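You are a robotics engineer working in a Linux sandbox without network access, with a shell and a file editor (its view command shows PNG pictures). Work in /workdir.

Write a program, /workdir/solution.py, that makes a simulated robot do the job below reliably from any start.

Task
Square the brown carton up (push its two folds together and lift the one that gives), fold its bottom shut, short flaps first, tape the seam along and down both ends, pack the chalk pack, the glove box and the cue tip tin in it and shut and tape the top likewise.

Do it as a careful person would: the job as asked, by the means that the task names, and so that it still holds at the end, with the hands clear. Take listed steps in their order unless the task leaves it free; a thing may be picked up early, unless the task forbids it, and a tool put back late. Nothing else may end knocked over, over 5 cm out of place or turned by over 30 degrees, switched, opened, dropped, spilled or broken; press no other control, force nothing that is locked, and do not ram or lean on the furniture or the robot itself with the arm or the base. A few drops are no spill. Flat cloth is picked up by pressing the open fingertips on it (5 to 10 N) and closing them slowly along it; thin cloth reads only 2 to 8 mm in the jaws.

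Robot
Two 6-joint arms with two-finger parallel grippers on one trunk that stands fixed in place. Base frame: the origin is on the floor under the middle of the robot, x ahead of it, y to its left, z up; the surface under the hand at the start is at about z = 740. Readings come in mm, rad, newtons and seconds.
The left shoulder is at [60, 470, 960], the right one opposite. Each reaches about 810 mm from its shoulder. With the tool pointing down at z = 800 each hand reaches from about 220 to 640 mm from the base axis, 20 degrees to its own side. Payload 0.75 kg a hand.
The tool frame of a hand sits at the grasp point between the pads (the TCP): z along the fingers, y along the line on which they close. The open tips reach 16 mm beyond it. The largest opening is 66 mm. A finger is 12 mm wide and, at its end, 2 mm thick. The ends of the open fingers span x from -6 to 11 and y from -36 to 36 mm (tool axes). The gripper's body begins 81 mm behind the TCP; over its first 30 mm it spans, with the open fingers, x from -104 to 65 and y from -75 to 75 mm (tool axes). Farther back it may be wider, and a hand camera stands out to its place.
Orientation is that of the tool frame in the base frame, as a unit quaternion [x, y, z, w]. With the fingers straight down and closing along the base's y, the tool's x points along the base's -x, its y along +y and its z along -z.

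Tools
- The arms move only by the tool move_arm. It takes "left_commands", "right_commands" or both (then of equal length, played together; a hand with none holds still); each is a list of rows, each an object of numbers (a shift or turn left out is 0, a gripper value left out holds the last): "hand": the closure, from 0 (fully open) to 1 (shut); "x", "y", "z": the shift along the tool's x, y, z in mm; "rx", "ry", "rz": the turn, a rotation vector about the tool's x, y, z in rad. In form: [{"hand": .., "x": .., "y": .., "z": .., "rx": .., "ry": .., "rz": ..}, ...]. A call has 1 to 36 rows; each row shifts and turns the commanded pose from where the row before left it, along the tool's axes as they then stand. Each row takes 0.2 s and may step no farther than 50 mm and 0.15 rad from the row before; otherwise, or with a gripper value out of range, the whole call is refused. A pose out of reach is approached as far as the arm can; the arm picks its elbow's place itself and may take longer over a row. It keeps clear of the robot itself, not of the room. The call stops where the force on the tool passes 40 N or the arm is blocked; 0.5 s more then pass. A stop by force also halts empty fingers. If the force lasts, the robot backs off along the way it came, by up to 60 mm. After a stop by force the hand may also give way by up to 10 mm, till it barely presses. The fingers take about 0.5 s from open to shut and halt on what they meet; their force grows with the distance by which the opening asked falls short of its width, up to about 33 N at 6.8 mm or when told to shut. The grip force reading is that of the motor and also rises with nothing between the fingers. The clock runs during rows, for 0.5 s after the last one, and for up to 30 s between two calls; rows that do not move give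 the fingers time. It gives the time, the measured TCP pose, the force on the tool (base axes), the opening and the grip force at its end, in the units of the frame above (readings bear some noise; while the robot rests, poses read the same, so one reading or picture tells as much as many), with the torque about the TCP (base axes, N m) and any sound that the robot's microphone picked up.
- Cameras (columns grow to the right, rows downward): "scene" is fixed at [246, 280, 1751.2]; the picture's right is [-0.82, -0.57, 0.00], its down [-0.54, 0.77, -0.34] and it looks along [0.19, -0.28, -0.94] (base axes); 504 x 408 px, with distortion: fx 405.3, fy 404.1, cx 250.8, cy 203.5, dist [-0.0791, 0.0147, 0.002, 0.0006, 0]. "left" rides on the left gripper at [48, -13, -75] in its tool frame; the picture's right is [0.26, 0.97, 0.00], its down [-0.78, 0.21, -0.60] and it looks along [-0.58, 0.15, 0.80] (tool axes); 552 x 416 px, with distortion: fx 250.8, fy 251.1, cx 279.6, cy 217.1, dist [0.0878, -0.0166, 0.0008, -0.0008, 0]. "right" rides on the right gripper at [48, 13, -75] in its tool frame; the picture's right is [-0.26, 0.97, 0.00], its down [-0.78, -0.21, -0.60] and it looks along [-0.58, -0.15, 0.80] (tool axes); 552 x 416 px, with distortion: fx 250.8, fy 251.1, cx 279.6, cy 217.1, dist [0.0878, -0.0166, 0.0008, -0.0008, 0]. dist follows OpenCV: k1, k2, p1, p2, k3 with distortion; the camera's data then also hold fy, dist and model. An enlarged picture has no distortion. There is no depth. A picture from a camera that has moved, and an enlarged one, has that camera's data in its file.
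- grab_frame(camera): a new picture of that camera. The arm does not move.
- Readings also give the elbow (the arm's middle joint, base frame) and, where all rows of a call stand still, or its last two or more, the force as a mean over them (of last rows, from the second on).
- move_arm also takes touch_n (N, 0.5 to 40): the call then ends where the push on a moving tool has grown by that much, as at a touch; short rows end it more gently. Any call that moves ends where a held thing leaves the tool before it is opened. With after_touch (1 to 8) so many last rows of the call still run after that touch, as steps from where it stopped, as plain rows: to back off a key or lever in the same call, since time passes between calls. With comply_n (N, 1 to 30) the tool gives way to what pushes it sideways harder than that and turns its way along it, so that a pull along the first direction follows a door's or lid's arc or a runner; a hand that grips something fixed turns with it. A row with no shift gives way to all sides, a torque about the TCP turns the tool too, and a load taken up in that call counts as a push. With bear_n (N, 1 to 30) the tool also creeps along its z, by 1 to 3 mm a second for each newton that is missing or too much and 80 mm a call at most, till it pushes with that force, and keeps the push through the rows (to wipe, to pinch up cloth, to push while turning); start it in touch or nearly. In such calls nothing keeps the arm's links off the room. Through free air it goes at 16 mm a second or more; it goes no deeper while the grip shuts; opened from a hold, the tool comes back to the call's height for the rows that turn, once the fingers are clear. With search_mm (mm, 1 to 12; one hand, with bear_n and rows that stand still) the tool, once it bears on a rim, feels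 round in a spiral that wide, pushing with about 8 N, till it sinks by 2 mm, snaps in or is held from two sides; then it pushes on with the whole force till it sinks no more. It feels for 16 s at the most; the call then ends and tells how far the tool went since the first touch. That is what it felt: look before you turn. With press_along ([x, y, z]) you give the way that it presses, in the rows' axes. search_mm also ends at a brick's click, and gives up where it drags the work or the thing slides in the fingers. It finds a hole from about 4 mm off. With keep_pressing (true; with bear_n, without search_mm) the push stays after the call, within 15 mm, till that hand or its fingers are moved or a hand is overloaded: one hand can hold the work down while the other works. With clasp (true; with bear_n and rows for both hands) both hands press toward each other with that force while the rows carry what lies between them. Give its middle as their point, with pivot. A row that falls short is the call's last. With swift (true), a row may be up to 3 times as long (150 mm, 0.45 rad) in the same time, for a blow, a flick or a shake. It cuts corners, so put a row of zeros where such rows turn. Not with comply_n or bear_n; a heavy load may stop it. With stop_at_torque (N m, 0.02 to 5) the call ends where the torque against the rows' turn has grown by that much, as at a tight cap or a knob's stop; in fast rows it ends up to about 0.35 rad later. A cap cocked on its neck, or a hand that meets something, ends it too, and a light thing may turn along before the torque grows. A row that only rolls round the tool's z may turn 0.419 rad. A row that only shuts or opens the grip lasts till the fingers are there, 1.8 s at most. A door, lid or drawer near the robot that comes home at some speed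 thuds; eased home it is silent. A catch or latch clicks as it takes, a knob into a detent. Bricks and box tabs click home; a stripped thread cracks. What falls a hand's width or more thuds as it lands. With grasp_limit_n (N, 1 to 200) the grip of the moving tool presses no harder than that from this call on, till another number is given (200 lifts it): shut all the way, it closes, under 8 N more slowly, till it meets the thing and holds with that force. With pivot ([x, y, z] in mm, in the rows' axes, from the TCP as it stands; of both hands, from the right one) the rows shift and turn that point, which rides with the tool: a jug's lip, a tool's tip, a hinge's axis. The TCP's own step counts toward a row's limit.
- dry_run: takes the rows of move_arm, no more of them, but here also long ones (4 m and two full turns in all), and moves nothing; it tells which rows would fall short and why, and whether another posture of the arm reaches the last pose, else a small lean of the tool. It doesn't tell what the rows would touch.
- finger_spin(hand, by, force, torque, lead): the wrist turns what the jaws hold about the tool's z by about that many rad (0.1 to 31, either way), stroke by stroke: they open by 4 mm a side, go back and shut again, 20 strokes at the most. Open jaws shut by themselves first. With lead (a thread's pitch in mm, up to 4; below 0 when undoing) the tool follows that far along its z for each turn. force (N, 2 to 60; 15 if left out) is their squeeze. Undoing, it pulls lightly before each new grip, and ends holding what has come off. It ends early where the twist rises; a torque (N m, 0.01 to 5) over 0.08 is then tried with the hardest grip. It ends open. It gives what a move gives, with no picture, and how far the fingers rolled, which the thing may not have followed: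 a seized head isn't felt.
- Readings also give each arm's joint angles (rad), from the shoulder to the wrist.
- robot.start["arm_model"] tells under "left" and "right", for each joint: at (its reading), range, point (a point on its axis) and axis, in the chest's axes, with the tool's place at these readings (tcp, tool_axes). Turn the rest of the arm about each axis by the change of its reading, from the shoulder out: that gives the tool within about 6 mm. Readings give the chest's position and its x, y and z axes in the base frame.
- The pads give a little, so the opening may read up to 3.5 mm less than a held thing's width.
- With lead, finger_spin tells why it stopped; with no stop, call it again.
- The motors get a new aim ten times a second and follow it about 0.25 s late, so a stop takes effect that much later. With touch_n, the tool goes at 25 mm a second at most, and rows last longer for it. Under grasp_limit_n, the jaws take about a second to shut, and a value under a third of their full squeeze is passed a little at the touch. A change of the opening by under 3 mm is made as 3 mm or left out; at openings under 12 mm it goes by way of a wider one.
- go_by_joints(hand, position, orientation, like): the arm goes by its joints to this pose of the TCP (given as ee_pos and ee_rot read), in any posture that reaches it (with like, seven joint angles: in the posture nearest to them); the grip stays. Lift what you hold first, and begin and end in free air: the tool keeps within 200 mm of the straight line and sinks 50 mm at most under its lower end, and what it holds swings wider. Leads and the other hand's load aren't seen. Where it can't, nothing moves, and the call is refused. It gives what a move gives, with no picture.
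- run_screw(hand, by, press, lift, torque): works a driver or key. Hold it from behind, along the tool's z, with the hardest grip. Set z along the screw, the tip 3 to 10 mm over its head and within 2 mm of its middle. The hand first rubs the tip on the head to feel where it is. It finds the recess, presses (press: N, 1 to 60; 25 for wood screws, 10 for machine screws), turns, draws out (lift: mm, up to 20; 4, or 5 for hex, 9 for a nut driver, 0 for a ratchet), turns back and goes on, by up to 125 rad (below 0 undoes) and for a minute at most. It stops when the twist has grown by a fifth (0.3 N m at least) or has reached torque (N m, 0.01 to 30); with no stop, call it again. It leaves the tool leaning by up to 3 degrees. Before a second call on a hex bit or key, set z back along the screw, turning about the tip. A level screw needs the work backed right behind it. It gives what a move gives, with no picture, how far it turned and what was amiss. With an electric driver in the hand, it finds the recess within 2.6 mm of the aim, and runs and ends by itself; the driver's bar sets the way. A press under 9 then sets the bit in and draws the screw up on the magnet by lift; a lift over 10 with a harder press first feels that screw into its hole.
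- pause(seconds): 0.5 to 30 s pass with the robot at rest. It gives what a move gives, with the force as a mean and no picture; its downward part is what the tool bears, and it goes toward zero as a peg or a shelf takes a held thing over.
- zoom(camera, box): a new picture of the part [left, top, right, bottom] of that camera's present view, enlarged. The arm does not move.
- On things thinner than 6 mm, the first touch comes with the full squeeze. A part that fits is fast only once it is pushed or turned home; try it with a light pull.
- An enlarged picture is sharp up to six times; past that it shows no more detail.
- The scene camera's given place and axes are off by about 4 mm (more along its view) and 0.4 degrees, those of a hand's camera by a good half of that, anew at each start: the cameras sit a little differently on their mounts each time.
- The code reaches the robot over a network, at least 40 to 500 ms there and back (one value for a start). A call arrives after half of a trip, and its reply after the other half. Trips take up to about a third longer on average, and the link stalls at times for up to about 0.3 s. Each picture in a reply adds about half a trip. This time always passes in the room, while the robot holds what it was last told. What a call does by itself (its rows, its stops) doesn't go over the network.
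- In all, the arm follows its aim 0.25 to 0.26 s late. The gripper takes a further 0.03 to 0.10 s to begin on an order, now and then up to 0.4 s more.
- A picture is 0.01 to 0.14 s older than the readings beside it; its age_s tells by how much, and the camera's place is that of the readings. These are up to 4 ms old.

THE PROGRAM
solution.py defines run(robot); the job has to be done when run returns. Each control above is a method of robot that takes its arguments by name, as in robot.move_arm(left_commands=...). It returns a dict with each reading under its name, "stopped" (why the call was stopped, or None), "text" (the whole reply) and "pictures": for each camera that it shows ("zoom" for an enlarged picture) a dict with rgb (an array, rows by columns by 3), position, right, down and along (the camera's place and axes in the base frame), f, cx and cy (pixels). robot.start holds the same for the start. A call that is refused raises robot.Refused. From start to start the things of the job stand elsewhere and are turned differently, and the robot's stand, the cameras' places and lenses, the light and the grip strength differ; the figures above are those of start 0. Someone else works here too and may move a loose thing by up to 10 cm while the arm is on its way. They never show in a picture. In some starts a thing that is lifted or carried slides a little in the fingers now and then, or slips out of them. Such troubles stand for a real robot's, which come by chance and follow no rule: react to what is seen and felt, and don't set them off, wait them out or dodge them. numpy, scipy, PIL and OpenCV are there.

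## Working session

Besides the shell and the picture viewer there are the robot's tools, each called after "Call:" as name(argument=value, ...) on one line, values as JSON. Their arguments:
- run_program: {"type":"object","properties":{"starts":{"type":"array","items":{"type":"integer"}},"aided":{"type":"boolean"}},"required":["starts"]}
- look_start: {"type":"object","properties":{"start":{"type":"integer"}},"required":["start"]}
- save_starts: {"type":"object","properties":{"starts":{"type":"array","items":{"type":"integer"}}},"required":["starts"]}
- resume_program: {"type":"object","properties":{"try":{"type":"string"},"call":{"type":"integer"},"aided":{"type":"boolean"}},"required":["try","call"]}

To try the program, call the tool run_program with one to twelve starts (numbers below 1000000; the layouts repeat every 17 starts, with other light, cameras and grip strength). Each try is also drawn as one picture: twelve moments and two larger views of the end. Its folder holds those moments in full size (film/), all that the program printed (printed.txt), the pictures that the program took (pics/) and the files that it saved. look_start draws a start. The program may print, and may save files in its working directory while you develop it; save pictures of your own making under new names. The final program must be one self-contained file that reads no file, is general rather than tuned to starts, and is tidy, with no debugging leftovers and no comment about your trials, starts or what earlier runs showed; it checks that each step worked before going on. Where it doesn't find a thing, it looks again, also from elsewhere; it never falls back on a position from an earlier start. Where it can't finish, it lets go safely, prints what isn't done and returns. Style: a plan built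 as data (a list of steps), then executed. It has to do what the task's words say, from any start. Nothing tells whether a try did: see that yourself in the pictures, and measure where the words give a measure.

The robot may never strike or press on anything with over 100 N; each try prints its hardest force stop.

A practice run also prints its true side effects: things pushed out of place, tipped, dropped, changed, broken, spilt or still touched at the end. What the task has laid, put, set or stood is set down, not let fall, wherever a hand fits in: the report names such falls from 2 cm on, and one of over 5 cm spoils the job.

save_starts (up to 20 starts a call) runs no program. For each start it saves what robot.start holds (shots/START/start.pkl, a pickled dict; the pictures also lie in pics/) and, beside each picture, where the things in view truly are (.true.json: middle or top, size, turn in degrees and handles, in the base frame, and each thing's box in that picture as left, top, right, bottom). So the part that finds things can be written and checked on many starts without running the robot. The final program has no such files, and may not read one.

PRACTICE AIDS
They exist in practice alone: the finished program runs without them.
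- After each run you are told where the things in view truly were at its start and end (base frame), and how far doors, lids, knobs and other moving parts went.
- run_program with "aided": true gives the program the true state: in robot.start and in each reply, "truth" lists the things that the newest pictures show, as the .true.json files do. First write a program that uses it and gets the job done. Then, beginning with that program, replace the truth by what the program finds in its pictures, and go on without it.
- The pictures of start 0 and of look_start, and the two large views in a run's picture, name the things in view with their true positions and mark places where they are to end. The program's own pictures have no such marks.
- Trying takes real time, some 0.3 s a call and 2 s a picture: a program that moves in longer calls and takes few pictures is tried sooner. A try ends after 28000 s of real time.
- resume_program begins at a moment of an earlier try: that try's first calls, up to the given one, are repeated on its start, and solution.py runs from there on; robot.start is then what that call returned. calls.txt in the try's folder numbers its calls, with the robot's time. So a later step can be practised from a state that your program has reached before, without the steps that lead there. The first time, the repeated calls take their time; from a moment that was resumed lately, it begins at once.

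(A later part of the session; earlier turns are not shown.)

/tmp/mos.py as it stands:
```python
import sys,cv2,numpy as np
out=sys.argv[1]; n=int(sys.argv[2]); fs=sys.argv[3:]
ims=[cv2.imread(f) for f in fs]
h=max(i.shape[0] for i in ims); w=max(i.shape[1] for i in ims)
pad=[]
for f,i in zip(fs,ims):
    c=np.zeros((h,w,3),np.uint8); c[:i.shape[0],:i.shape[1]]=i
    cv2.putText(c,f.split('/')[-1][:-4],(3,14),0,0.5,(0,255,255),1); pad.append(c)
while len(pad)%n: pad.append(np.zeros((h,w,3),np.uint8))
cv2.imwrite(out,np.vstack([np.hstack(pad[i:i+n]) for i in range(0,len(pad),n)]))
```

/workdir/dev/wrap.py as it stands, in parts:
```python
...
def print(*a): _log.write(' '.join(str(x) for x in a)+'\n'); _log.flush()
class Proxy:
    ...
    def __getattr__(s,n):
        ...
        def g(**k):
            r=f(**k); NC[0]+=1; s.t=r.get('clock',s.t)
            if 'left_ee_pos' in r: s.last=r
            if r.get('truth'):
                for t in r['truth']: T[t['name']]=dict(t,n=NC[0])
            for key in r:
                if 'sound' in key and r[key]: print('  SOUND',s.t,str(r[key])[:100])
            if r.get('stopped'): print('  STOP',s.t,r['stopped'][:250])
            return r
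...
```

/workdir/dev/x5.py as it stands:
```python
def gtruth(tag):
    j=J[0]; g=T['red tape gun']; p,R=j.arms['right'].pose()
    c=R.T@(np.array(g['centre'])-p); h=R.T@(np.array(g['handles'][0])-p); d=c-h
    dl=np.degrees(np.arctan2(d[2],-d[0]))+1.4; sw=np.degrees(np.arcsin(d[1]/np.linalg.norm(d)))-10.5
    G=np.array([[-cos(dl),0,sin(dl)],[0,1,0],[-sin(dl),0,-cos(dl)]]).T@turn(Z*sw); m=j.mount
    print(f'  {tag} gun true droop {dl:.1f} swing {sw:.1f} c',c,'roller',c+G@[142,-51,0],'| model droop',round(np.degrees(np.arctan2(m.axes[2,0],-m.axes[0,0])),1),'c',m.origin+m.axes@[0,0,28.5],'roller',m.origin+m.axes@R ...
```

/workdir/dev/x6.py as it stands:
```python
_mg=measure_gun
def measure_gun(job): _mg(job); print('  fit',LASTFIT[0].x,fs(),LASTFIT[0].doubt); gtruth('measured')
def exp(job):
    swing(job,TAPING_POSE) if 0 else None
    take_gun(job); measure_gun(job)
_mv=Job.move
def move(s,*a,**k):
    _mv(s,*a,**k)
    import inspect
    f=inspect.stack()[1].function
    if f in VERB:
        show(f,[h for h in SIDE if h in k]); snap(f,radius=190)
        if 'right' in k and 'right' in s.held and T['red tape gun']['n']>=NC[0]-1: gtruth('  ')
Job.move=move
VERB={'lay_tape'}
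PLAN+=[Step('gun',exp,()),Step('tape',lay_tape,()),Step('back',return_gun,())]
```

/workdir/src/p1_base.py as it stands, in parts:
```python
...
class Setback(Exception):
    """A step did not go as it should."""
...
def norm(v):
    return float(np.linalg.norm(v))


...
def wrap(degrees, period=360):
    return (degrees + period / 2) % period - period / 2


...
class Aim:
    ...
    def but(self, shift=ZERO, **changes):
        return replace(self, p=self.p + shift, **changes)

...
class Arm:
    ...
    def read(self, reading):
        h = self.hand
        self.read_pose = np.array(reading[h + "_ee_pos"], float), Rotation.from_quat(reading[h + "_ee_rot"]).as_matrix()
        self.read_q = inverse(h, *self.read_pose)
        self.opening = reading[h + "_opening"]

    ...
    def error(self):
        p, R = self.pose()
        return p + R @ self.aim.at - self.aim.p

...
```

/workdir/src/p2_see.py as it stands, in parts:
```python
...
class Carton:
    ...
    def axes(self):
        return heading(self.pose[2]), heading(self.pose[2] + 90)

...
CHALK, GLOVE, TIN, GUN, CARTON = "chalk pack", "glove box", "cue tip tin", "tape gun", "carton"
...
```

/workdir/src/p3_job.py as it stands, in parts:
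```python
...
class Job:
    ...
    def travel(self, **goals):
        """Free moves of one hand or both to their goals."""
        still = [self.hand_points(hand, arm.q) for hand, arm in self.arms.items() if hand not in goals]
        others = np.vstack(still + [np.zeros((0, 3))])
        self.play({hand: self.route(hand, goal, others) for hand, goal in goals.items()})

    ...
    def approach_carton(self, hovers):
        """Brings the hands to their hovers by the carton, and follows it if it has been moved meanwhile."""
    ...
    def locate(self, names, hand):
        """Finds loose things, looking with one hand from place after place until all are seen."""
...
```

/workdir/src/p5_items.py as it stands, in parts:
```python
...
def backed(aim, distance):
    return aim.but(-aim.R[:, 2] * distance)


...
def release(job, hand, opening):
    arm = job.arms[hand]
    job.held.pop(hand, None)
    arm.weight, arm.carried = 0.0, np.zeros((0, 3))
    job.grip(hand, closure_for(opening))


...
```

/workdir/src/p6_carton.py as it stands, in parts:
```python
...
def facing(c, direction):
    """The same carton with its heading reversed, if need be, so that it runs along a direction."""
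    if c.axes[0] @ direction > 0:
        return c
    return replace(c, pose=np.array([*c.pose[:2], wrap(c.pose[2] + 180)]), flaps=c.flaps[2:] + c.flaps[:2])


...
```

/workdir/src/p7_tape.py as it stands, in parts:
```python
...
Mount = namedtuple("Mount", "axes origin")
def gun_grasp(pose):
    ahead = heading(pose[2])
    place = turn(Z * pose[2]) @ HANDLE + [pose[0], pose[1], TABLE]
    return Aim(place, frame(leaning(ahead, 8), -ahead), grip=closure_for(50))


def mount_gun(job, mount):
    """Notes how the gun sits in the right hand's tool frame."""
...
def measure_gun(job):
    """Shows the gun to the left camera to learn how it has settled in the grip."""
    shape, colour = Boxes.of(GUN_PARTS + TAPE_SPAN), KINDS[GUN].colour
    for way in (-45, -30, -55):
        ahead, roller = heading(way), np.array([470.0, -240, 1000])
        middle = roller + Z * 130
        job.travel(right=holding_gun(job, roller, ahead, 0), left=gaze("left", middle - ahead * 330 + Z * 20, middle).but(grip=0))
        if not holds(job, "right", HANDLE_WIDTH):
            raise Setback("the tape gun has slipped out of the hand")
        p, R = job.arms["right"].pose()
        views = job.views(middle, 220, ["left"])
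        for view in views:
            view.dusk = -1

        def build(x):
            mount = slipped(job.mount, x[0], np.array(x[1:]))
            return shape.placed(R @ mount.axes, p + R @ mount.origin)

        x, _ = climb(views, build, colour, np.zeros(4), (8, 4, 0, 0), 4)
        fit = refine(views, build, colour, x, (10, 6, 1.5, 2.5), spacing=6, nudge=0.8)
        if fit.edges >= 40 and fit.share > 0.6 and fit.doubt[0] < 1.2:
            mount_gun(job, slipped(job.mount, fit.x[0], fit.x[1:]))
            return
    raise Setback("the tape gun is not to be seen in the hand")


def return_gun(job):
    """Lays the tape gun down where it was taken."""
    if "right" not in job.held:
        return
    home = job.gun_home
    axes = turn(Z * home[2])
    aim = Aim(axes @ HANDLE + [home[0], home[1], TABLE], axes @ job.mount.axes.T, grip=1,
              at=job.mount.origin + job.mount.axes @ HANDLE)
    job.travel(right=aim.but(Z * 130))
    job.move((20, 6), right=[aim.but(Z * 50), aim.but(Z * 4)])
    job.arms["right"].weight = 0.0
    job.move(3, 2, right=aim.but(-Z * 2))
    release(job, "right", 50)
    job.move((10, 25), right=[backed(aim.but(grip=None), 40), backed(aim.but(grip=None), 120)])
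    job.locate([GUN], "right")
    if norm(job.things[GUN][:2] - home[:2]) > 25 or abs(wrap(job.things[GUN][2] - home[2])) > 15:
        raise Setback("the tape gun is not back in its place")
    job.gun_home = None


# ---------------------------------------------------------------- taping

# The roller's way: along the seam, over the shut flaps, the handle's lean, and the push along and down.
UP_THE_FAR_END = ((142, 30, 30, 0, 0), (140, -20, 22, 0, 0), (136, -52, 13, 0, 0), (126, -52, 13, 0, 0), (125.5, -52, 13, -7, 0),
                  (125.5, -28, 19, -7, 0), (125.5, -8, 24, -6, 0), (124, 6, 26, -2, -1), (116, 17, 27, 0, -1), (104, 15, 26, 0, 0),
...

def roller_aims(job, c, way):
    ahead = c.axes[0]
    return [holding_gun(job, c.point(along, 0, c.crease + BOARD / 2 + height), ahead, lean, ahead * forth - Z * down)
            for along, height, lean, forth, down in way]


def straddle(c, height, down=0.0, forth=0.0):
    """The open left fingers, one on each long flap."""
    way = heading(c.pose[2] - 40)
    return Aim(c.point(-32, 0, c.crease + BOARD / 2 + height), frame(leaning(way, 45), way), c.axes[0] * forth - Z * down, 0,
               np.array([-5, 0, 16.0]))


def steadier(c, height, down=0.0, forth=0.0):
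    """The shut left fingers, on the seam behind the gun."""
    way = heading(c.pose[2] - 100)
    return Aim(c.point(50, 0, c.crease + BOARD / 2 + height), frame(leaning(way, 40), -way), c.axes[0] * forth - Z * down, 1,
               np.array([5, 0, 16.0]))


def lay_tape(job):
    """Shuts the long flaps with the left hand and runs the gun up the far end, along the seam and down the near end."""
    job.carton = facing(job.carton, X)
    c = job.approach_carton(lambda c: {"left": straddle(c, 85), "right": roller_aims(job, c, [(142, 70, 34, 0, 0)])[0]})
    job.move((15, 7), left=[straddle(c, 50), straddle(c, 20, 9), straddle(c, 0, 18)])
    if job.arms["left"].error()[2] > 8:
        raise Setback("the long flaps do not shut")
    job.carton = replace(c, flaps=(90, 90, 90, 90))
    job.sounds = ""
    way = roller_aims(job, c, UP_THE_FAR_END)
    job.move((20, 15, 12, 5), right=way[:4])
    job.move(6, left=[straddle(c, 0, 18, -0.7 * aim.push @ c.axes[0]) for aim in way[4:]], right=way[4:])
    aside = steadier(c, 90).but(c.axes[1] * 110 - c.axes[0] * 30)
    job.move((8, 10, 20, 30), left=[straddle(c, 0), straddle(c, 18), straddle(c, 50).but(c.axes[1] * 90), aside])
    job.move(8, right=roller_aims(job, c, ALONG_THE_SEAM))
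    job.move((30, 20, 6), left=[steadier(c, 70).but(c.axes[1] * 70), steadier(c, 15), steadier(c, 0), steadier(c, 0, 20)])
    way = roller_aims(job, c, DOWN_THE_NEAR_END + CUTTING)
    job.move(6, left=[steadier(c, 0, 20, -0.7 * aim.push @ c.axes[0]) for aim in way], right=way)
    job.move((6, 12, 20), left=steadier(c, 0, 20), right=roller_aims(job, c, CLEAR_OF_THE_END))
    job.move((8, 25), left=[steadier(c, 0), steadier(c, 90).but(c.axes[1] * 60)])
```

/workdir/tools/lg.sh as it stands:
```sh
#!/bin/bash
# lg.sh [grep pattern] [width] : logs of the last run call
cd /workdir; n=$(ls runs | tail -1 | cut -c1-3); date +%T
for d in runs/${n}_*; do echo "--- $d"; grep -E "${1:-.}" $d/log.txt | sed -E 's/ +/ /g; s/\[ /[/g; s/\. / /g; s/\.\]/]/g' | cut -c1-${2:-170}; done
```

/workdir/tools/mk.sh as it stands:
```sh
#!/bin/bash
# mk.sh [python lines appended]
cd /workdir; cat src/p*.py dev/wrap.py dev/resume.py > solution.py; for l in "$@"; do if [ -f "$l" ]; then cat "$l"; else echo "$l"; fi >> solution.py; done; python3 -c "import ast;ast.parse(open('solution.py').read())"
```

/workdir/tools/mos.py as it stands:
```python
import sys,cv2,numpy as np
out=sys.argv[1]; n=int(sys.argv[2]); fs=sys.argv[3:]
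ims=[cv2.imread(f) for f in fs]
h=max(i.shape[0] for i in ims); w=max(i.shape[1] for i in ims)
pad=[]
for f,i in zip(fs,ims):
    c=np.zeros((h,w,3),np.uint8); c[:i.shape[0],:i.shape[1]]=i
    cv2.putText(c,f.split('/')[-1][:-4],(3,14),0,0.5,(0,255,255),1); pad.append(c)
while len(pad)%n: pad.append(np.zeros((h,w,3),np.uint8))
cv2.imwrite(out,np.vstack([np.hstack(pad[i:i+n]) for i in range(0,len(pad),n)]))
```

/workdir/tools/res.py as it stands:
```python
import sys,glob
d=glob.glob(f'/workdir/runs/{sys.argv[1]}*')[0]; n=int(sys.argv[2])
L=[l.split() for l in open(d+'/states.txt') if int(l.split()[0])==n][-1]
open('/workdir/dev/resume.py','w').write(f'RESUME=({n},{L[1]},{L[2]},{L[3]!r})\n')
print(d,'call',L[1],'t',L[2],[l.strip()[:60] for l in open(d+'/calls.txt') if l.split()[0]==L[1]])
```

```bash
cd /workdir && cd runs/039_start14 && ls pics | tail -28 | grep png | tr '\n' ' '; cat dev/e1[5-9].py 2>/dev/null; cd /workdir; cat dev/e16.py dev/e17.py dev/e18.py dev/e19.py dev/e20.py
```

```text
239_right.png 245_zoom.png 246_left.png 249_zoom.png 250_left.png 252_zoom.png 254_zoom.png 256_zoom.png 259_zoom.png 261_zoom.png 263_zoom.png 267_zoom.png 269_zoom.png 271_zoom.png def run(robot):
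    b=Bot(robot); carton(b)
    o,l=stand(b); o[2]=920.5; w=np.cross(Z,l); gun_tool(b)
    hold=lambda z,F:W(o-l*20+Z*z,framex(l*sin(30)-Z*cos(30),l*1.),-Z*F,0,(-5,0,16))
    b.goq(left=hold(75,0),right=(gp(b,o+l*145+Z*25,l,18),np.array([0.3,0.5,1.5,1.6,1.2,1.2]))); gun_tool(b)
    b.go(left=[hold(45,0),hold(20,10),hold(0,18)],step=8); carton(b,'held'); b.show(''); b.zoom_at(o,250)
    o,l=stand(b); o[2]=920.5
    P=lambda s,z:o+l*s+Z*z
    b.go(right=[gp(b,P(145,-50),l,8),gp(b,P(125.5,-50),l,8),gp(b,P(125.5,-50),l,8,-l*5)],step=[20,6,6]); carton(b,'wall'); b.show(''); gun_tool(b); b.zoom_at(P(100,0),150)
    b.go(right=gp(b,P(125.5,0),l,8,-l*5),step=6); carton(b,'corner'); b.show(''); gun_tool(b); b.zoom_at(P(100,0),150)
    b.go(right=[gp(b,P(113.5+12*cos(a),12*sin(a)),l,8,-(l*cos(a)+Z*sin(a))*(5+a/18)) for a in (30,60,90)]+[gp(b,P(60,12),l,8,-Z*10)],step=6); carton(b,'top'); b.show(''); gun_tool(b); b.zoom_at(P(100,0),150); names(b)
def run(robot):
    b=Bot(robot); carton(b)
    o,l=stand(b); o[2]=920.5; w=np.cross(Z,l)
    P=lambda s,z,y=0:o+l*s+Z*z+w*y
    def st(t,c=None):
        carton(b,t); b.show('',['right']); gun_tool(b)
        if c is not None: b.zoom_at(c,170)
    b.go(right=[gp(b,P(123,12),l,8,-l*2+Z*2),gp(b,P(113,18),l,8,-l*3+Z),gp(b,P(100,15),l,8,-l*4-Z*2)],step=6); st('over',P(80,0))
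    b.go(right=[gp(b,P(90,12),l,8,-l*3-Z*10),gp(b,P(60,12),l,8,-l*3-Z*12)],step=6); st('top',P(60,0))
    side=lambda z,F,y=52:W(P(10,z,y),framex(-w*sin(45)-Z*cos(45),-w),F,1,(-5,0,16))
    a=b.aim['left']
    b.go(left=[a.but(F=(0,0,0)),a.but(Z*50,F=(0,0,0)),a.but(Z*70+w*130-l*40,F=(0,0,0))],step=[10,15,25]); st('left off',P(0,0))
    b.goq(left=(side(60,(0,0,0),150),np.radians([-36,22,85,-46,54,-102]))); b.go(left=[side(10,(0,0,0)),side(0,-Z*12-w)],step=[20,5]); b.show('side',['left'])
    b.go(right=[gp(b,P(-20,12),l,15,-l*3-Z*10),gp(b,P(-105,12),l,30,-l*3-Z*8)],step=8); st('near',P(-40,0))
    b.go(right=[gp(b,P(-113.5,12),l,55,-l*3-Z*4)]+[gp(b,P(-113.5-12*sin(a),12*cos(a)),l,58,(l*sin(a)-Z*cos(a))*4-3*(l*cos(a)+Z*sin(a))) for a in (30,60,90)],step=6); st('round',P(-110,-20))
    b.go(right=gp(b,P(-125.5,-50),l,58,l*4-Z*3),step=6); st('down',P(-110,-20))
def run(robot):
    b=Bot(robot); carton(b)
    o,l=stand(b); o[2]=920.5; w=np.cross(Z,l)
    P=lambda s,z,y=0:o+l*s+Z*z+w*y
    def st(t,c=None):
        b.show(t,['right']); gun_tool(b)
        if c is not None: b.zoom_at(c,130)
    b.go(right=[gp(b,P(0,12),l,15,-Z*4),gp(b,P(-47,12),l,35,-Z*3)],step=10)
    b.goq(right=gp(b,P(-47,12),l,53,-Z*3)); st('crossed',P(-60,0))
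    b.go(right=[gp(b,P(-110,12),l,62,-Z*2)],step=8); st('end',P(-110,0))
    b.go(right=[gp(b,P(-113.5-12*sin(a),12*cos(a)),l,62,(l*sin(a)-Z*cos(a))*2) for a in (30,60,90)],step=5); st('round',P(-110,-20))
    b.go(right=gp(b,P(-125.5,-50),l,62,l*3),step=6); st('down',P(-110,-20))
    def blade(lean,F):
        a=gp(b,P(-113.5,-30),l,lean,F); a.at=a.at+b.mem['G']@[-11.5,27,0]; return a
    b.go(right=gp(b,P(-125.5,-50),l,45,l*3),step=6); st('45',P(-110,-20))
    b.go(right=blade(30,l*4),step=6); st('30',P(-110,-20))
    b.go(right=blade(30,l*0).but(-l*15),step=6); st('away',P(-110,-20))
    b.go(right=blade(40,l*0).but(-l*50+Z*10),step=10); st('away2',P(-110,-20)); carton(b)
def run(robot):
    b=Bot(robot); carton(b)
    o,l=stand(b); o[2]=920.5; w=np.cross(Z,l)
    P=lambda s,z,y=0:o+l*s+Z*z+w*y
    def st(t,c=None):
        b.show(t,['right']); gun_tool(b)
        if c is not None: b.zoom_at(c,110)
    a=b.aim['left']; b.go(left=a.but(-Z*6,F=-Z*20-w*1)); b.show('left',['left'])
    b.go(right=[gp(b,P(-150,-20),l,65),gp(b,P(-125.5,-12),l,65),gp(b,P(-125.5,-12),l,65,l*7)],step=[15,6,6]); st('on',P(-110,-20))
    b.go(right=gp(b,P(-125.5,-35),l,65,l*7),step=5); st('mid',P(-110,-20))
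    b.go(right=gp(b,P(-125.5,-65),l,65,l*7),step=5); st('down',P(-110,-20))
    b.go(right=gp(b,P(-145,-65),l,65),step=5); st('off',P(-110,-20))
    b.go(right=gp(b,P(-175,-65),l,65),step=5); st('off2',P(-110,-20))
    b.go(right=gp(b,P(-205,-40),l,60),step=5); st('off3',P(-110,-20)); carton(b)
CAM={h:(np.array([47.5,-12.7*s,-75]),np.array([[.256*s,.967,0],[-.776,.206*s,-.597],[-.577,.153*s,.802]]).T) for h,s in SIDE.items()}
def safe(h,q):
    p,R,_=fk(h,q)
    pts=p+np.array([[0,36,16],[0,-36,16],[-104,0,-85],[-104,0,-130],[65,0,-81],[0,75,-85],[0,-75,-85],[0,0,-200]])@R.T
    return margin(q)>6 and pts[:,2].min()>800 and (pts[:,0]-np.maximum(0,pts[:,2]-740)*0.25).max()<615 and ((pts[:,0]>220)|(pts[:,2]>890)).all() and (pts[:,1]*SIDE[h]).min()>-190
def views(h,o,n,q0,rng):
    Q=[]
    while len(Q)<n:
        el=rng.uniform(35,90); az=rng.uniform(0,360); d=np.array([cos(el)*cos(az),cos(el)*sin(az),sin(el)])
        C=o+d*rng.uniform(250,400); Rc=framex(-d,unit(rng.normal(size=3)))@rot(X,-rng.uniform(8,22))
        R=Rc@CAM[h][1].T; p=C-R@CAM[h][0]; q=iks(h,p,R)[0]
        if safe(h,q) and np.linalg.norm(fk(h,q)[0]-p)<1 and abs(q[3])<2.4 and q[4]>0.25: Q.append(q)
    out=[]; q=q0
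    while Q:
        Q.sort(key=lambda v:np.abs((v-q)*[2,2,2,1,1,.6]).max()); v=Q.pop(0)
        if all(safe(h,q+(v-q)*t) for t in np.linspace(0.1,1,10)): out.append(v); q=v
    return out
def run(robot):
    b=Bot(robot); b.pic('scene'); o,ex,ey=cframe(b); o=o-75*ey; rng=np.random.default_rng(int(o[0]*10)); out=[]
    park={h:W([300,480*s,1020],DOWN,g=0) for h,s in SIDE.items()}
    for h in SIDE:
        b.goq(**{k:(park[k],np.radians([0,0,90,0,90,0])) for k in SIDE}); out.append(('scene',b.pic('scene'),None,None))
        for q in views(h,o,36,b.q[h],rng):
            b.goq(**{h:(W(*fk(h,q)[:2]),q)}); p=b.pic(h); out.append((h,p,b.joints(h),b.pose(h),np.array(b.q[h]),np.array(b.lag[h])))
    pickle.dump((out,b.truth),open('cal.pkl','wb')); print(len(out))
```

```bash
cd /workdir/runs/039_start14/pics && python3 /workdir/tools/mos.py /tmp/m1.png 3 254_zoom.png 256_zoom.png 261_zoom.png 263_zoom.png 267_zoom.png 271_zoom.png; python3 -c "
import cv2; print(cv2.imread('/tmp/m1.png').shape)"
```

```text
(816, 1512, 3)
```

View /tmp/m1.png

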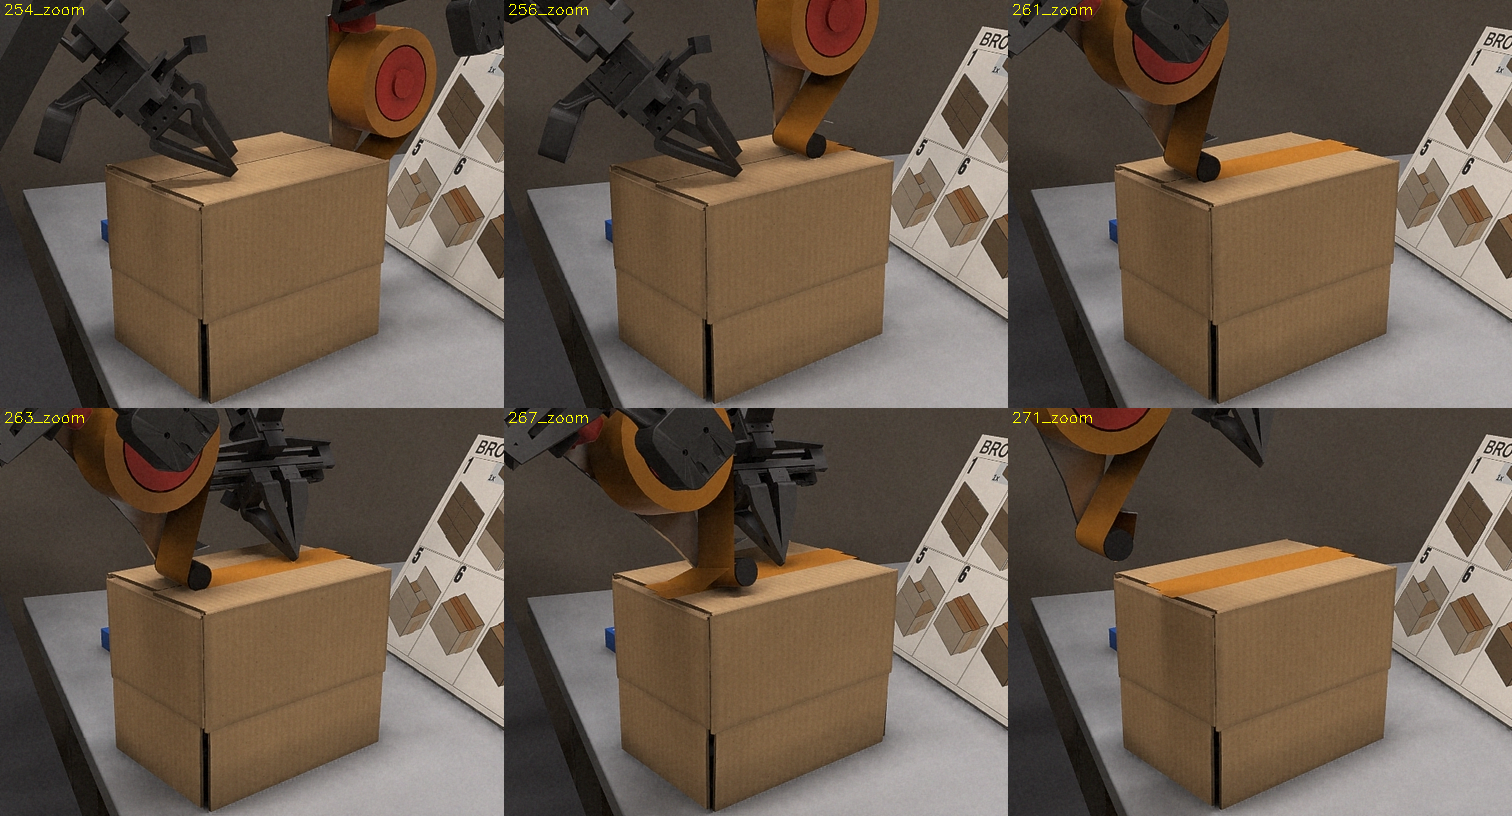

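```bash
cd /workdir && python3 - <<'E'
import re
s=open('src/p7_tape.py').read()
a=s.index('def return_gun'); b=s.index('# ---------------------------------------------------------------- taping')
s=s[:a]+'''def return_gun(job):
    """Lays the tape gun down where it was taken; it turns level in the grip as its roller meets the table."""
    if "right" not in job.held:
        return
    home = job.gun_home
    aim = gun_grasp(home).but(grip=1)
    job.travel(right=aim.but(Z * 220))
    job.move((20, 7), right=[aim.but(Z * 120), aim.but(Z * 20)])
    job.arms["right"].weight = 0.0
    job.move(4, 2, right=aim.but(-Z * 2))
    release(job, "right", 50)
    job.move((10, 25), right=[backed(aim.but(grip=None), 40), backed(aim.but(grip=None), 120)])
    job.locate([GUN], "right")
    if norm(job.things[GUN][:2] - home[:2]) > 25 or abs(wrap(job.things[GUN][2] - home[2])) > 15:
        raise Setback("the tape gun is not back in its place")
    job.gun_home = None


'''+s[b:]
s=s.replace("(10, 6, 1.5, 2.5), spacing=6","(10, 2.5, 1.5, 2.5), spacing=6")
a=s.index('UP_THE_FAR_END = '); b=s.index('def roller_aims')
s=s[:a]+'''ONTO_THE_FAR_END = ((142, 30, 30, 0, 0), (140, -20, 22, 0, 0), (136, -52, 13, 0, 0), (126, -52, 13, 0, 0), (125.5, -52, 13, -6, 0))
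UP_AND_OVER = ((125.5, -52, 13, -7, 0), (125.5, -28, 19, -7, 0), (125.5, -8, 24, -6, 0), (124, 6, 26, -2, -1), (116, 17, 27, 0, -1),
               (104, 15, 26, 0, 0), (99, 12, 26, -1, 9), (55, 12, 24, -1, 10))
ALONG_THE_SEAM = ((-70, 12, 49, -1, 9),)
ROUND_THE_NEAR_EDGE = ((-108, 12, 51, -1, 9), (-120, 11, 52, 0, 5), (-131, 5, 52, 0, 2), (-134, -6, 53, 0, 1), (-127, -16, 53, 2, 0),
                       (-125.5, -20, 53, 6, 0))
DOWN_AND_CUT = ((-125.5, -20, 53, 7, 0), (-125.5, -62, 52, 7, 0), (-125.5, -60, 44, 5, 0), (-131, -58, 30, 4, 0))
CLEAR_OF_THE_END = ((-145, -52, 32, 0, 0), (-155, -20, 34, 0, 0), (-155, 60, 34, 0, 0))


'''+s[b:]
a=s.index('def lay_tape')
s=s[:a]+'''def roll(job, c, way, holder=None, step=6):
    """Runs the roller along a way while the left hand holds the carton against it."""
    aims = roller_aims(job, c, way)
    left = {"left": [holder(c, 0, 19, -0.5 * aim.push @ c.axes[0]) for aim in aims]} if holder else {}
    job.move(step, right=aims, **left)


def feel(job, normal):
    """With the roller on a face of the carton, corrects where it is thought to sit in the hand."""
    arm = job.arms["right"]
    miss = arm.error() @ normal
    if abs(miss) > 18 or norm(arm.error()) > 28:
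        raise Setback("the roller does not meet the carton where it should")
    mount_gun(job, Mount(job.mount.axes, job.mount.origin - arm.aim.R.T @ normal * miss))


def lay_tape(job):
    """Shuts the long flaps with the left hand and runs the gun up the far end, along the seam and down the near end."""
    job.carton = facing(job.carton, X)
    c = job.approach_carton(lambda c: {"left": straddle(c, 85), "right": roller_aims(job, c, [(142, 70, 34, 0, 0)])[0]})
    ahead, left = c.axes
    job.move((15, 7), left=[straddle(c, 50), straddle(c, 20, 9), straddle(c, 0, 18)])
    if job.arms["left"].error()[2] > 8:
        raise Setback("the long flaps do not shut")
    job.carton = replace(c, flaps=(90, 90, 90, 90))
    job.sounds = ""
    roll(job, c, ONTO_THE_FAR_END, straddle, (20, 15, 12, 5))
    feel(job, ahead)
    roll(job, c, UP_AND_OVER, straddle)
    feel(job, Z)
    job.move((8, 10, 20, 30), left=[straddle(c, 0), straddle(c, 18), straddle(c, 50).but(left * 90),
                                    steadier(c, 90).but(left * 110 - ahead * 30)])
    roll(job, c, ALONG_THE_SEAM, step=8)
    feel(job, Z)
    job.move((30, 20, 6), left=[steadier(c, 70).but(left * 70), steadier(c, 15), steadier(c, 0), steadier(c, 0, 19)])
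    roll(job, c, ROUND_THE_NEAR_EDGE, steadier)
    feel(job, ahead)
    roll(job, c, DOWN_AND_CUT, steadier)
    roll(job, c, CLEAR_OF_THE_END, steadier, (6, 12, 20))
    job.move((8, 25), left=[steadier(c, 0), steadier(c, 90).but(left * 60)])
'''
open('src/p7_tape.py','w').write(s)
s=open('dev/wrap.py').read()
s=s.replace("if 'sound' in key and r[key]: print('  SOUND',s.t,str(r[key])[:100])","if ('sound' in key or 'heard' in key) and r[key]: print('  SOUND',key,s.t,str(r[key])[:100])")
open('dev/wrap.py','w').write(s)
s=open('dev/x6.py').read()
s=s.replace("VERB={'lay_tape'}","VERB={'roll','return_gun'}")
open('dev/x6.py','w').write(s)
E
python3 tools/res.py 039_start14 7; tools/mk.sh dev/x5.py dev/x6.py
```

```text
/workdir/runs/039_start14 call 199 t 308.8 ['199 309.2 s grab_frame']
```

Call:
resume_program(try="039_start14", call=199, aided=true)

```text
start 14: the program ran to its end; ended at 399 s after 43 calls; force stops 0; side effects: none; picture: runs/040_start14/film.png
truly, at the start (base frame, mm): brown carton middle [351.0, -79.0, 742.0], turned -67.0 degrees; chalk pack middle [354.0, 232.0, 753.0], turned -168.0 degrees; brown carton inside top [310.0, -96.0, 818.0], turned -67.0 degrees; glove box middle [481.0, 130.0, 756.0], turned 114.0 degrees; cue tip tin middle [527.0, -5.0, 752.0], turned 6.0 degrees; brown carton front bottom flap middle [269.0, -113.0, 742.0], turned to 0.0 degrees (shut 90.0, open 0.0); brown carton left bottom flap middle [260.0, -79.0, 748.0], turned to 0.0 degrees (shut 90.0, open 0.0); brown carton left wall middle [338.0, -47.0, 748.0], turned to 2.0 degrees (shut 90.0, open 0.0); brown carton back wall middle [409.0, -218.0, 751.0], turned to 178.0 degrees (shut 90.0, open 0.0); brown carton back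 bottom flap middle [327.0, -252.0, 751.0], turned to 0.0 degrees (shut 90.0, open 0.0); brown carton left top flap middle [416.0, -14.0, 748.0], turned to 0.0 degrees (shut 90.0, open 0.0); brown carton front top flap middle [434.0, -45.0, 742.0], turned to 0.0 degrees (shut 90.0, open 0.0); brown carton right bottom flap middle [344.0, -283.0, 744.0], turned to -0.0 degrees (shut 90.0, open 0.0); brown carton right wall middle [423.0, -250.0, 744.0], turned to 2.0 degrees (shut 90.0, open 0.0); brown carton back top flap middle [491.0, -184.0, 751.0], turned to 0.0 degrees (shut 90.0, open 0.0); brown carton right top flap middle [501.0, -218.0, 744.0], turned to -0.0 degrees (shut 90.0, open 0.0)
truly, at the end (base frame, mm): brown carton middle [407.0, -159.0, 866.0], turned 22.0 degrees; chalk pack middle [354.0, 232.0, 753.0], turned -168.0 degrees; brown carton inside top [379.0, -87.0, 911.0], turned 22.0 degrees; glove box middle [494.0, 218.0, 756.0], turned 120.0 degrees; brown carton back bottom flap middle [371.0, -49.0, 917.0], turned to 90.3 degrees (shut 90.0, open 0.0); brown carton right bottom flap middle [450.0, -57.0, 913.0], turned to 90.1 degrees (shut 90.0, open 0.0); brown carton front bottom flap middle [393.0, -123.0, 917.0], turned to 90.3 degrees (shut 90.0, open 0.0); brown carton back wall middle [357.0, -14.0, 866.0], turned to 92.6 degrees (shut 90.0, open 0.0); brown carton left bottom flap middle [314.0, -115.0, 913.0], turned to 90.0 degrees (shut 90.0, open 0.0); brown carton left wall middle [278.0, -127.0, 866.0], turned to 87.4 degrees (shut 90.0, open 0.0); brown carton front top flap middle [407.0, -158.0, 778.0], turned to 0.9 degrees (shut 90.0, open 0.0); brown carton left top flap middle [278.0, -127.0, 782.0], turned to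 -0.0 degrees (shut 90.0, open 0.0); red tape gun middle [549.0, -499.0, 769.0], turned -10.0 degrees; leaflet middle [736.0, -53.0, 873.0], turned -91.0 degrees
truly, parts that move: brown carton front bottom flap turns from 90 (shut) to 0 (open) degrees: 0 at the start, -2.5 to 90.3 on the way, 90.3 at the end; brown carton left bottom flap turns from 90 (shut) to 0 (open) degrees: 0 at the start, 0 to 149.7 on the way, 90 at the end; brown carton left wall turns from 90 (shut) to 0 (open) degrees: 2 at the start, 2 to 87.8 on the way, 87.4 at the end; brown carton back wall turns from 90 (shut) to 0 (open) degrees: 178 at the start, 92.2 to 178 on the way, 92.6 at the end; brown carton back bottom flap turns from 90 (shut) to 0 (open) degrees: 0 at the start, -1 to 90.3 on the way, 90.3 at the end; brown carton left top flap turns from 90 (shut) to 0 (open) degrees: 0 at the start, 0 to 0 on the way, -0 at the end; brown carton front top flap turns from 90 (shut) to 0 (open) degrees: 0 at the start, -1.1 to 4.1 on the way, 0.9 at the end; brown carton right bottom flap turns from 90 (shut) to 0 (open) degrees: -0 at the start, -0 to 149.4 on the way, 90.1 at the end
```

```bash
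cd /workdir && tools/lg.sh . 170 | sed 's/| model.*roller/| m/; s/bB=90 fB=90 lB=90 rB=90//; s/bW=93 lW=87 rW=87//'
```

```text
15:09:35
--- runs/040_start14
== 7 gun t=309 #200
 tape gun #203 [545.7 -498.3 -9.9] n183 s0.80 d1.4 err [-0.3 1.7 0.1] 
 tape gun #206 [552 -499.9 -9.5] n97 s0.71 d1.3 err [6 0.1 0.5] 
 fit [8.9 6.6 -0 1.6] n146 s0.85 d2.0 [0.1 2 1.3 1.6]
 measured gun true droop 38.2 swing 0.2 c [-35.7 21.6 18.3] roller [-147.4 -28.8 106.3] | m [-154.7 -34.6 103.3] op 22.0
== 8 tape t=328 #212
 carton #215 [378.9 -93.9 19.9 92.3 50.5 83.9 51.4 98.9] n162 s0.98 d0.7 err [-0.8 2 -0.1] bB=53 fB=53 lB=89 rB=89 bW=93 lW=87
 roll t=340 l aim[349.9 -105.6 918.8] err[0.9 0.5 -3.2] re0.5 F[-4.9 3.1 13.5] op65.9
 roll t=340 r aim[498.1 -52.1 866.8] err[-6.3 -4.8 -12.5] re3.1 F[15.8 7.5 -2.7] op22.0
 roll t=340 #218 [377.7 -90.9 20 ] tilt 90  bW=93 lW=87
 gun true droop 38.1 swing 2.2 c [-36.1 21.8 13.9] roller [-149.3 -23.7 102.7] | m [-154.7 -34.6 103.3] op 22.0
 SOUND heard 347.2 rip, rip, rip
 roll t=347 l aim[349.9 -105.6 918.8] err[1.3 -0.1 -3.1] re0.7 F[1.2 -7.7 15.2] op65.9
 roll t=347 r aim[431.8 -76 930.8] err[-1.3 -3.9 -3.8] re1.5 F[6.1 2.8 3.4] op22.0
 roll t=347 #220 [377.7 -90.9 20 ] tilt 90  
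 gun true droop 40.8 swing 2.2 c [-38.2 21.1 16.8] roller [-147.2 -24.4 110.7] | m [-155.9 -27.2 104.3] op 22.0
 SOUND heard 360.5 rip, rip, rip
 roll t=360 r aim[314.2 -118.4 930.8] err[-3 -2.8 -1.4] re1.8 F[2.7 2 5 ] op22.3
 roll t=360 #223 [378.7 -92.9 20 ] tilt 90  
 gun true droop 37.3 swing 2.5 c [-40.4 21.7 16.3] roller [-155.1 -23.1 103.5] | m [-153.1 -25.7 102.3] op 22.3
 SOUND heard 369.6 rip
 roll t=370 l aim[427.1 -77.7 918.8] err[-0.4 0.1 0.6] re0.5 F[2.5 1.9 14.9] op0.0
 roll t=370 r aim[262 -137.3 898.8] err[12.5 -5.2 4.2] re2.6 F[-0.7 -0.3 -2.6] op22.3
 roll t=370 #226 [377.7 -90.9 20 ] tilt 90  
 gun true droop 36.3 swing -2.2 c [-43.1 16.3 17.3] roller [-155.9 -40.1 100.2] | m [-152.3 -24.6 101.8] op 22.3
 roll t=375 l aim[427.1 -77.7 918.8] err[-6.1 -2.7 0.3] re1.0 F[3.4 -1.3 14.6] op0.0
 roll t=375 r aim[256.8 -139.1 860.8] err[1 4 4.8] re2.8 F[-10.5 -4.5 -2.1] op23.8
 roll t=375 #228 [378.7 -91.9 20 ] tilt 90  
 gun true droop 33.7 swing -8.4 c [-44.6 12.1 14.9] roller [-155.3 -59.1 88.7] | m [-146 -30.7 97 ] op 23.8
 roll t=378 l aim[427.1 -77.7 918.8] err[-6.2 -2.8 0.4] re1.0 F[-1.7 2.6 14.8] op0.0
 roll t=378 r aim[234.2 -147.3 978.8] err[-0.7 -3.3 -0 ] re0.8 F[-0.6 1 -7 ] op23.8
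 roll t=378 #230 [378.7 -91.9 20 ] tilt 90  
 gun true droop 37.4 swing -7.5 c [-44.2 14.1 17.1] roller [-150.7 -55 98.5] | m [-146 -30.7 97 ] op 23.8
== 9 back t=381 #231
 SOUND heard 385.0 snap
 return_gun t=390 r aim[505.3 -508.4 786.5] err[2 -0.5 -2 ] re1.1 F[0 -0.3 0.9] op22.0
 return_gun t=390 #234 [378.2 -87.8 22 ] tilt 90  
 gun true droop 15.9 swing 0.4 c [-43.4 16.2 3.6] roller [-180.3 -33.8 42.6] | m [-146 -30.7 97 ] op 22.0
 return_gun t=392 r aim[505.3 -508.4 764.5] err[-0.5 0.9 -2.7] re1.1 F[-0.6 -0.4 4.8] op22.0
 return_gun t=392 #236 [378.2 -87.8 22 ] tilt 90  
 gun true droop 9.1 swing 0.1 c [-42.4 16.7 -1.4] roller [-182.7 -34 21 ] | m [-146 -30.7 97 ] op 22.0
 return_gun t=397 r aim[488.9 -505.6 885.3] err[1.5 2.1 -4.7] re1.5 F[0.4 -0.4 -2.9] op50.0
 return_gun t=397 #239 [378.2 -87.8 22 ] tilt 90  
 tape gun #242 [549.2 -497.6 -9.7] n195 s0.91 d1.5 err [0.2 1.4 0.3] 
== end t=399 #242
```

```bash
cd /workdir && grep -l "snap" runs/0[0-3]*/log.txt runs/0[0-3]*/printed.txt; for f in $(grep -l "SOUND.*snap" runs/0[0-3]*/log.txt runs/0[0-3]*/printed.txt); do echo $f; grep -B7 -A3 "SOUND.*snap" $f | cut -c1-190; done; cd runs/040_start14/pics; ls *zoom.png | tail -12 | tr '\n' ' '; python3 /workdir/tools/mos.py /tmp/m1.png 3 $(ls *zoom.png | tail -8 | head -6)
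```

```text
runs/029_start8/log.txt
runs/029_start8/log.txt
 C[403.0, -103.0, 866.0] yaw-2.0 tilt90 bB=90.3 fB=89.9 lB=90.1 rB=90.0 ft=0.3 lt=-0.0 rt=-0.0 bW=92.6 lW=87.4 rW=87.4
SOUND 159.0 rip
crossed t=160.4 r p[359.6 -24.1 929.4] err[-1.9  0.2 -3.1] re0.6 F[ 2.   6.6 -2.2] op21.8
gun droop 27.4 swing 0.7 roller [-171.   -28.8   81.9] op 21.8
SOUND 163.6 snap
end t=163.6 r p[300.  -23.4 933.5] err[ 1.4 -1.2  1. ] re0.4 F[0.9 0.5 0.4] op21.8
gun droop 27.2 swing 0.2 roller [-173.   -31.8   81.9] op 21.8
round t=166.0 r p[288.9 -23.5 923.3] err[ 5.8 -1.9  2.8] re1.7 F[-0.7  1.6 -0.2] op21.8
gun droop 26.8 swing -0.3 roller [-172.6  -33.7   80.6] op 21.8
SOUND 168.9 rip
down t=168.9 r p[286.3 -23.5 873.4] err[ 3.2 -1.9  2.9] re1.7 F[-3.7  1.  -0.1] op21.8
gun droop 27.2 swing -0.8 roller [-171.3  -34.5   81.4] op 21.8
45 t=172.1 r p[289.3 -24.6 871.8] err[ 6.2 -3.   1.3] re2.2 F[-4.2  1.7 -7.7] op21.8
gun droop 27.6 swing -1.2 roller [-171.4  -35.9   82.6] op 21.8
SOUND 175.1 snap
30 t=175.1 r p[303.7 -27.2 888.4] err[ 8.6 -5.1 -2.1] re2.1 F[-0.8 -1.2 -7.8] op21.8
gun droop 28.9 swing -1.7 roller [-165.3  -38.5   86. ] op 21.8
away t=176.7 r p[281.9 -22.8 886.1] err[ 1.8 -1.3 -4.4] re1.4 F[ 2.2  6.8 -4.9] op21.8
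247_zoom.png 250_zoom.png 254_zoom.png 257_zoom.png 260_zoom.png 264_zoom.png 266_zoom.png 268_zoom.png 273_zoom.png 275_zoom.png 278_zoom.png 280_zoom.png 
```

View /tmp/m1.png

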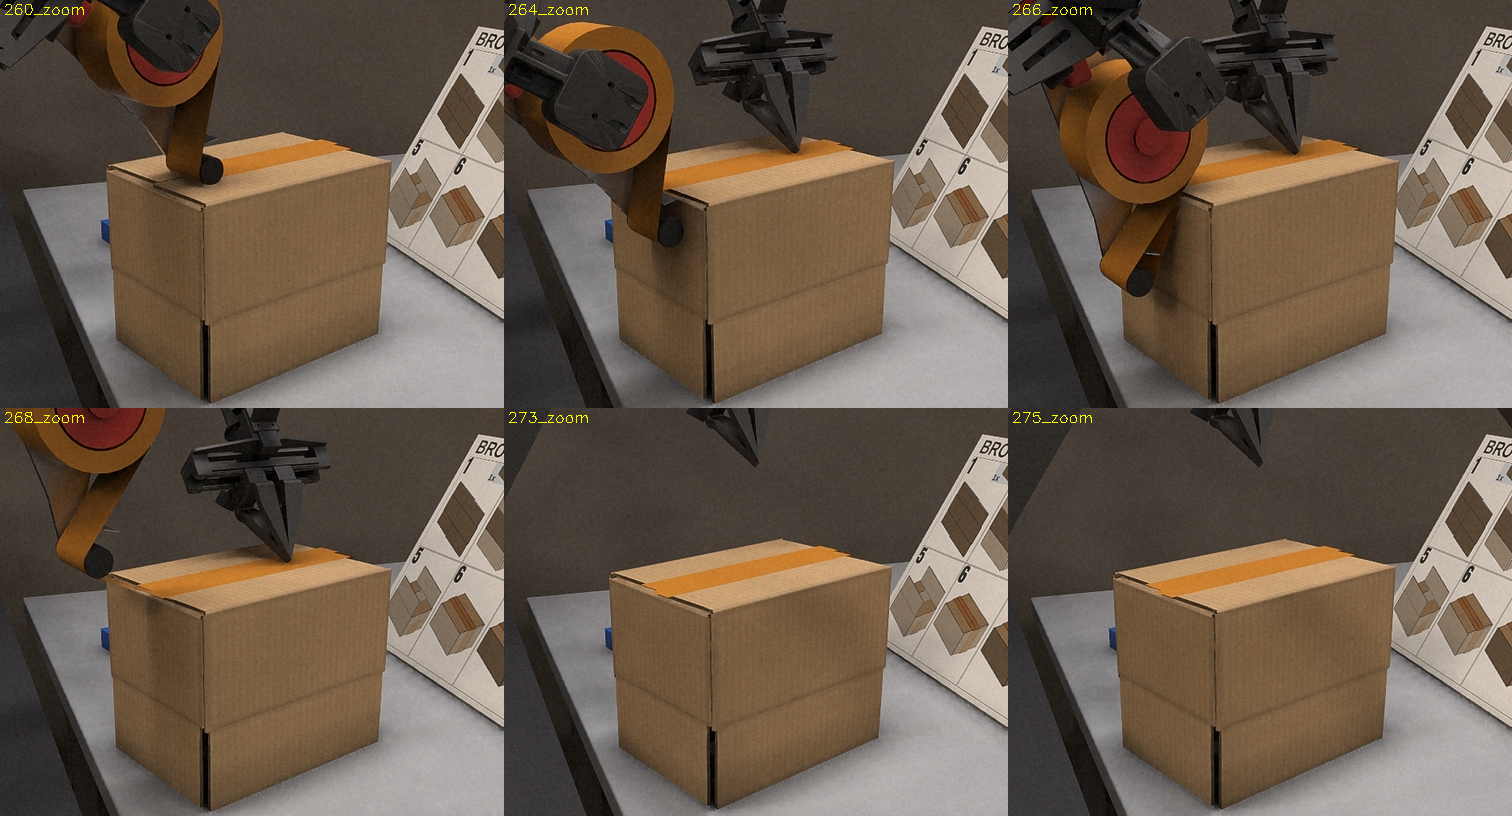

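```bash
cd /workdir && cat dev/t15.py; grep -v "^ C\[" runs/030_start8/log.txt | cut -c1-150 | tail -22; grep -n "def gp" -A8 dev/steps1.py
```

```text
exec(open('dev/t13.py').read().split('for stance')[0])
mount_gun(job,slipped(m0,20,ZERO)); tp=np.array([383,-87,20.])
full=Boxes.of(GUN_PARTS+TAPE_SPAN+drum((142,-51,28),12,56,4)+block((40,-25,2),(165,60,4)))
def dense(P): 
    return np.vstack([P]+[(P[:,None]*t+P[None]*(1-t)).reshape(-1,3) for t in (.25,.5)])
HP=np.vstack([dense(HAND_POINTS[:12]),dense(HAND_POINTS[10:18]),dense(HAND_POINTS[[10,11,20,21,22,23]])])
def clear(l,r):
    L=l.tcp+HP@l.R.T; g=full.placed(r.R@job.mount.axes,r.tcp+r.R@job.mount.origin); Rr=r.tcp+HP@r.R.T
    return round(g.distance(L)),round(np.linalg.norm(L[:,None]-Rr,axis=2).min())
c=Carton(INVERTED,tp); C=[Carton(INVERTED,tp+d) for d in D]
for s in (55,45,35): print('straddle',s,[clear(st_(c,0,-40,45,sl),roller_aims(job,c,[(s,12,35,0,0)])[0]) for sl in (-22,-32,-42)],[min(mg('left',[st_(c,h,-40,45,sl) for h in (0,85)]) for c in C) for sl in (-22,-32,-42)])
for s in (30,50):
  for d in (-70,-85,-100):
    print(s,d,[(l,min(mg('left',[st_(c,h,d,l,s) for h in (0,70)]) for c in C),clear(st_(c,0,d,l,s),roller_aims(job,c,[(-70,12,49,0,0)])[0]),clear(st_(c,0,d,l,s),roller_aims(job,c,[(-131,-58,28,0,0)])[0])) for l in (35,42)])
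print(clear(straddle(c,0),roller_aims(job,c,UP_THE_FAR_END)[-1]),[clear(straddle(c,h).but(c.axes[1]*y),roller_aims(job,c,UP_THE_FAR_END)[-1]) for h,y in ((20,0),(40,0),(20,30),(40,60),(110,130))])
for stance in (INVERTED,UPRIGHT):
  for c in [Carton(stance,tp+d) for d in D]:
    P=roller_aims(job,c,((142,70,34,0,0),)+UP_THE_FAR_END+ALONG_THE_SEAM+DOWN_THE_NEAR_END+CUTTING+CLEAR_OF_THE_END)
    print(round(A['right'].ease(P)),round(A['left'].ease([straddle(c,85),straddle(c,0),straddle(c,40),straddle(c,110).but(c.axes[1]*130),steadier(c,90).but(c.axes[1]*90),steadier(c,0)])),end=' | ')
print()
c=Carton(INVERTED,tp)
for p in [straddle(c,85),straddle(c,0),straddle(c,40),straddle(c,110).but(c.axes[1]*130),steadier(c,90).but(c.axes[1]*90),steadier(c,0)]: print(np.degrees(A['left'].joints_for(p)).round())
left t=181.5 l p[416.8  22.8 912. ] err[-3.5 -2.8 -2.5] re0.8 F[ 1.3  0.  14.7] op0.0
SOUND 184.8 rip
on t=184.8 r p[298.3 -30.9 911.6] err[ 9.8 -4.6  3.1] re2.2 F[-5.5  5.4 -7.5] op21.8
gun droop 27.3 swing -1.6 roller [-170.9  -37.5   81.6] op 21.8
SOUND 186.8 rip
mid t=186.8 r p[298.9 -30.6 892.8] err[10.4 -4.3  7.3] re3.0 F[-5.7  1.  -0.3] op21.8
gun droop 27.4 swing -2.1 roller [-170.9  -39.2   81.6] op 21.8
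SOUND 189.0 rip
down t=189.0 r p[298.9 -29.1 863.8] err[10.4 -2.8  8.3] re2.9 F[-6.2  0.9  0.4] op21.8
gun droop 27.0 swing -1.9 roller [-171.5  -38.5   81. ] op 21.8
off t=190.8 r p[274.8 -29.6 857.6] err[ 5.8 -3.6  2.1] re2.0 F[ 1.4 -3.3 -0.9] op21.8
gun droop 27.1 swing -1.8 roller [-171.7  -37.8   81.1] op 21.8
off2 t=193.3 r p[243.5 -26.2 857.2] err[ 4.5 -0.8  1.7] re1.3 F[ 2.5 -4.9 -2.2] op21.8
gun droop 27.7 swing -2.6 roller [-170.3  -40.8   82.8] op 21.8
off3 t=196.1 r p[213.  -26.3 880.2] err[ 4.  -1.3 -0.3] re1.5 F[ 1.7 -1.2 -8.9] op21.8
gun droop 27.1 swing -2.6 roller [-171.6  -41.9   81.2] op 21.8
```

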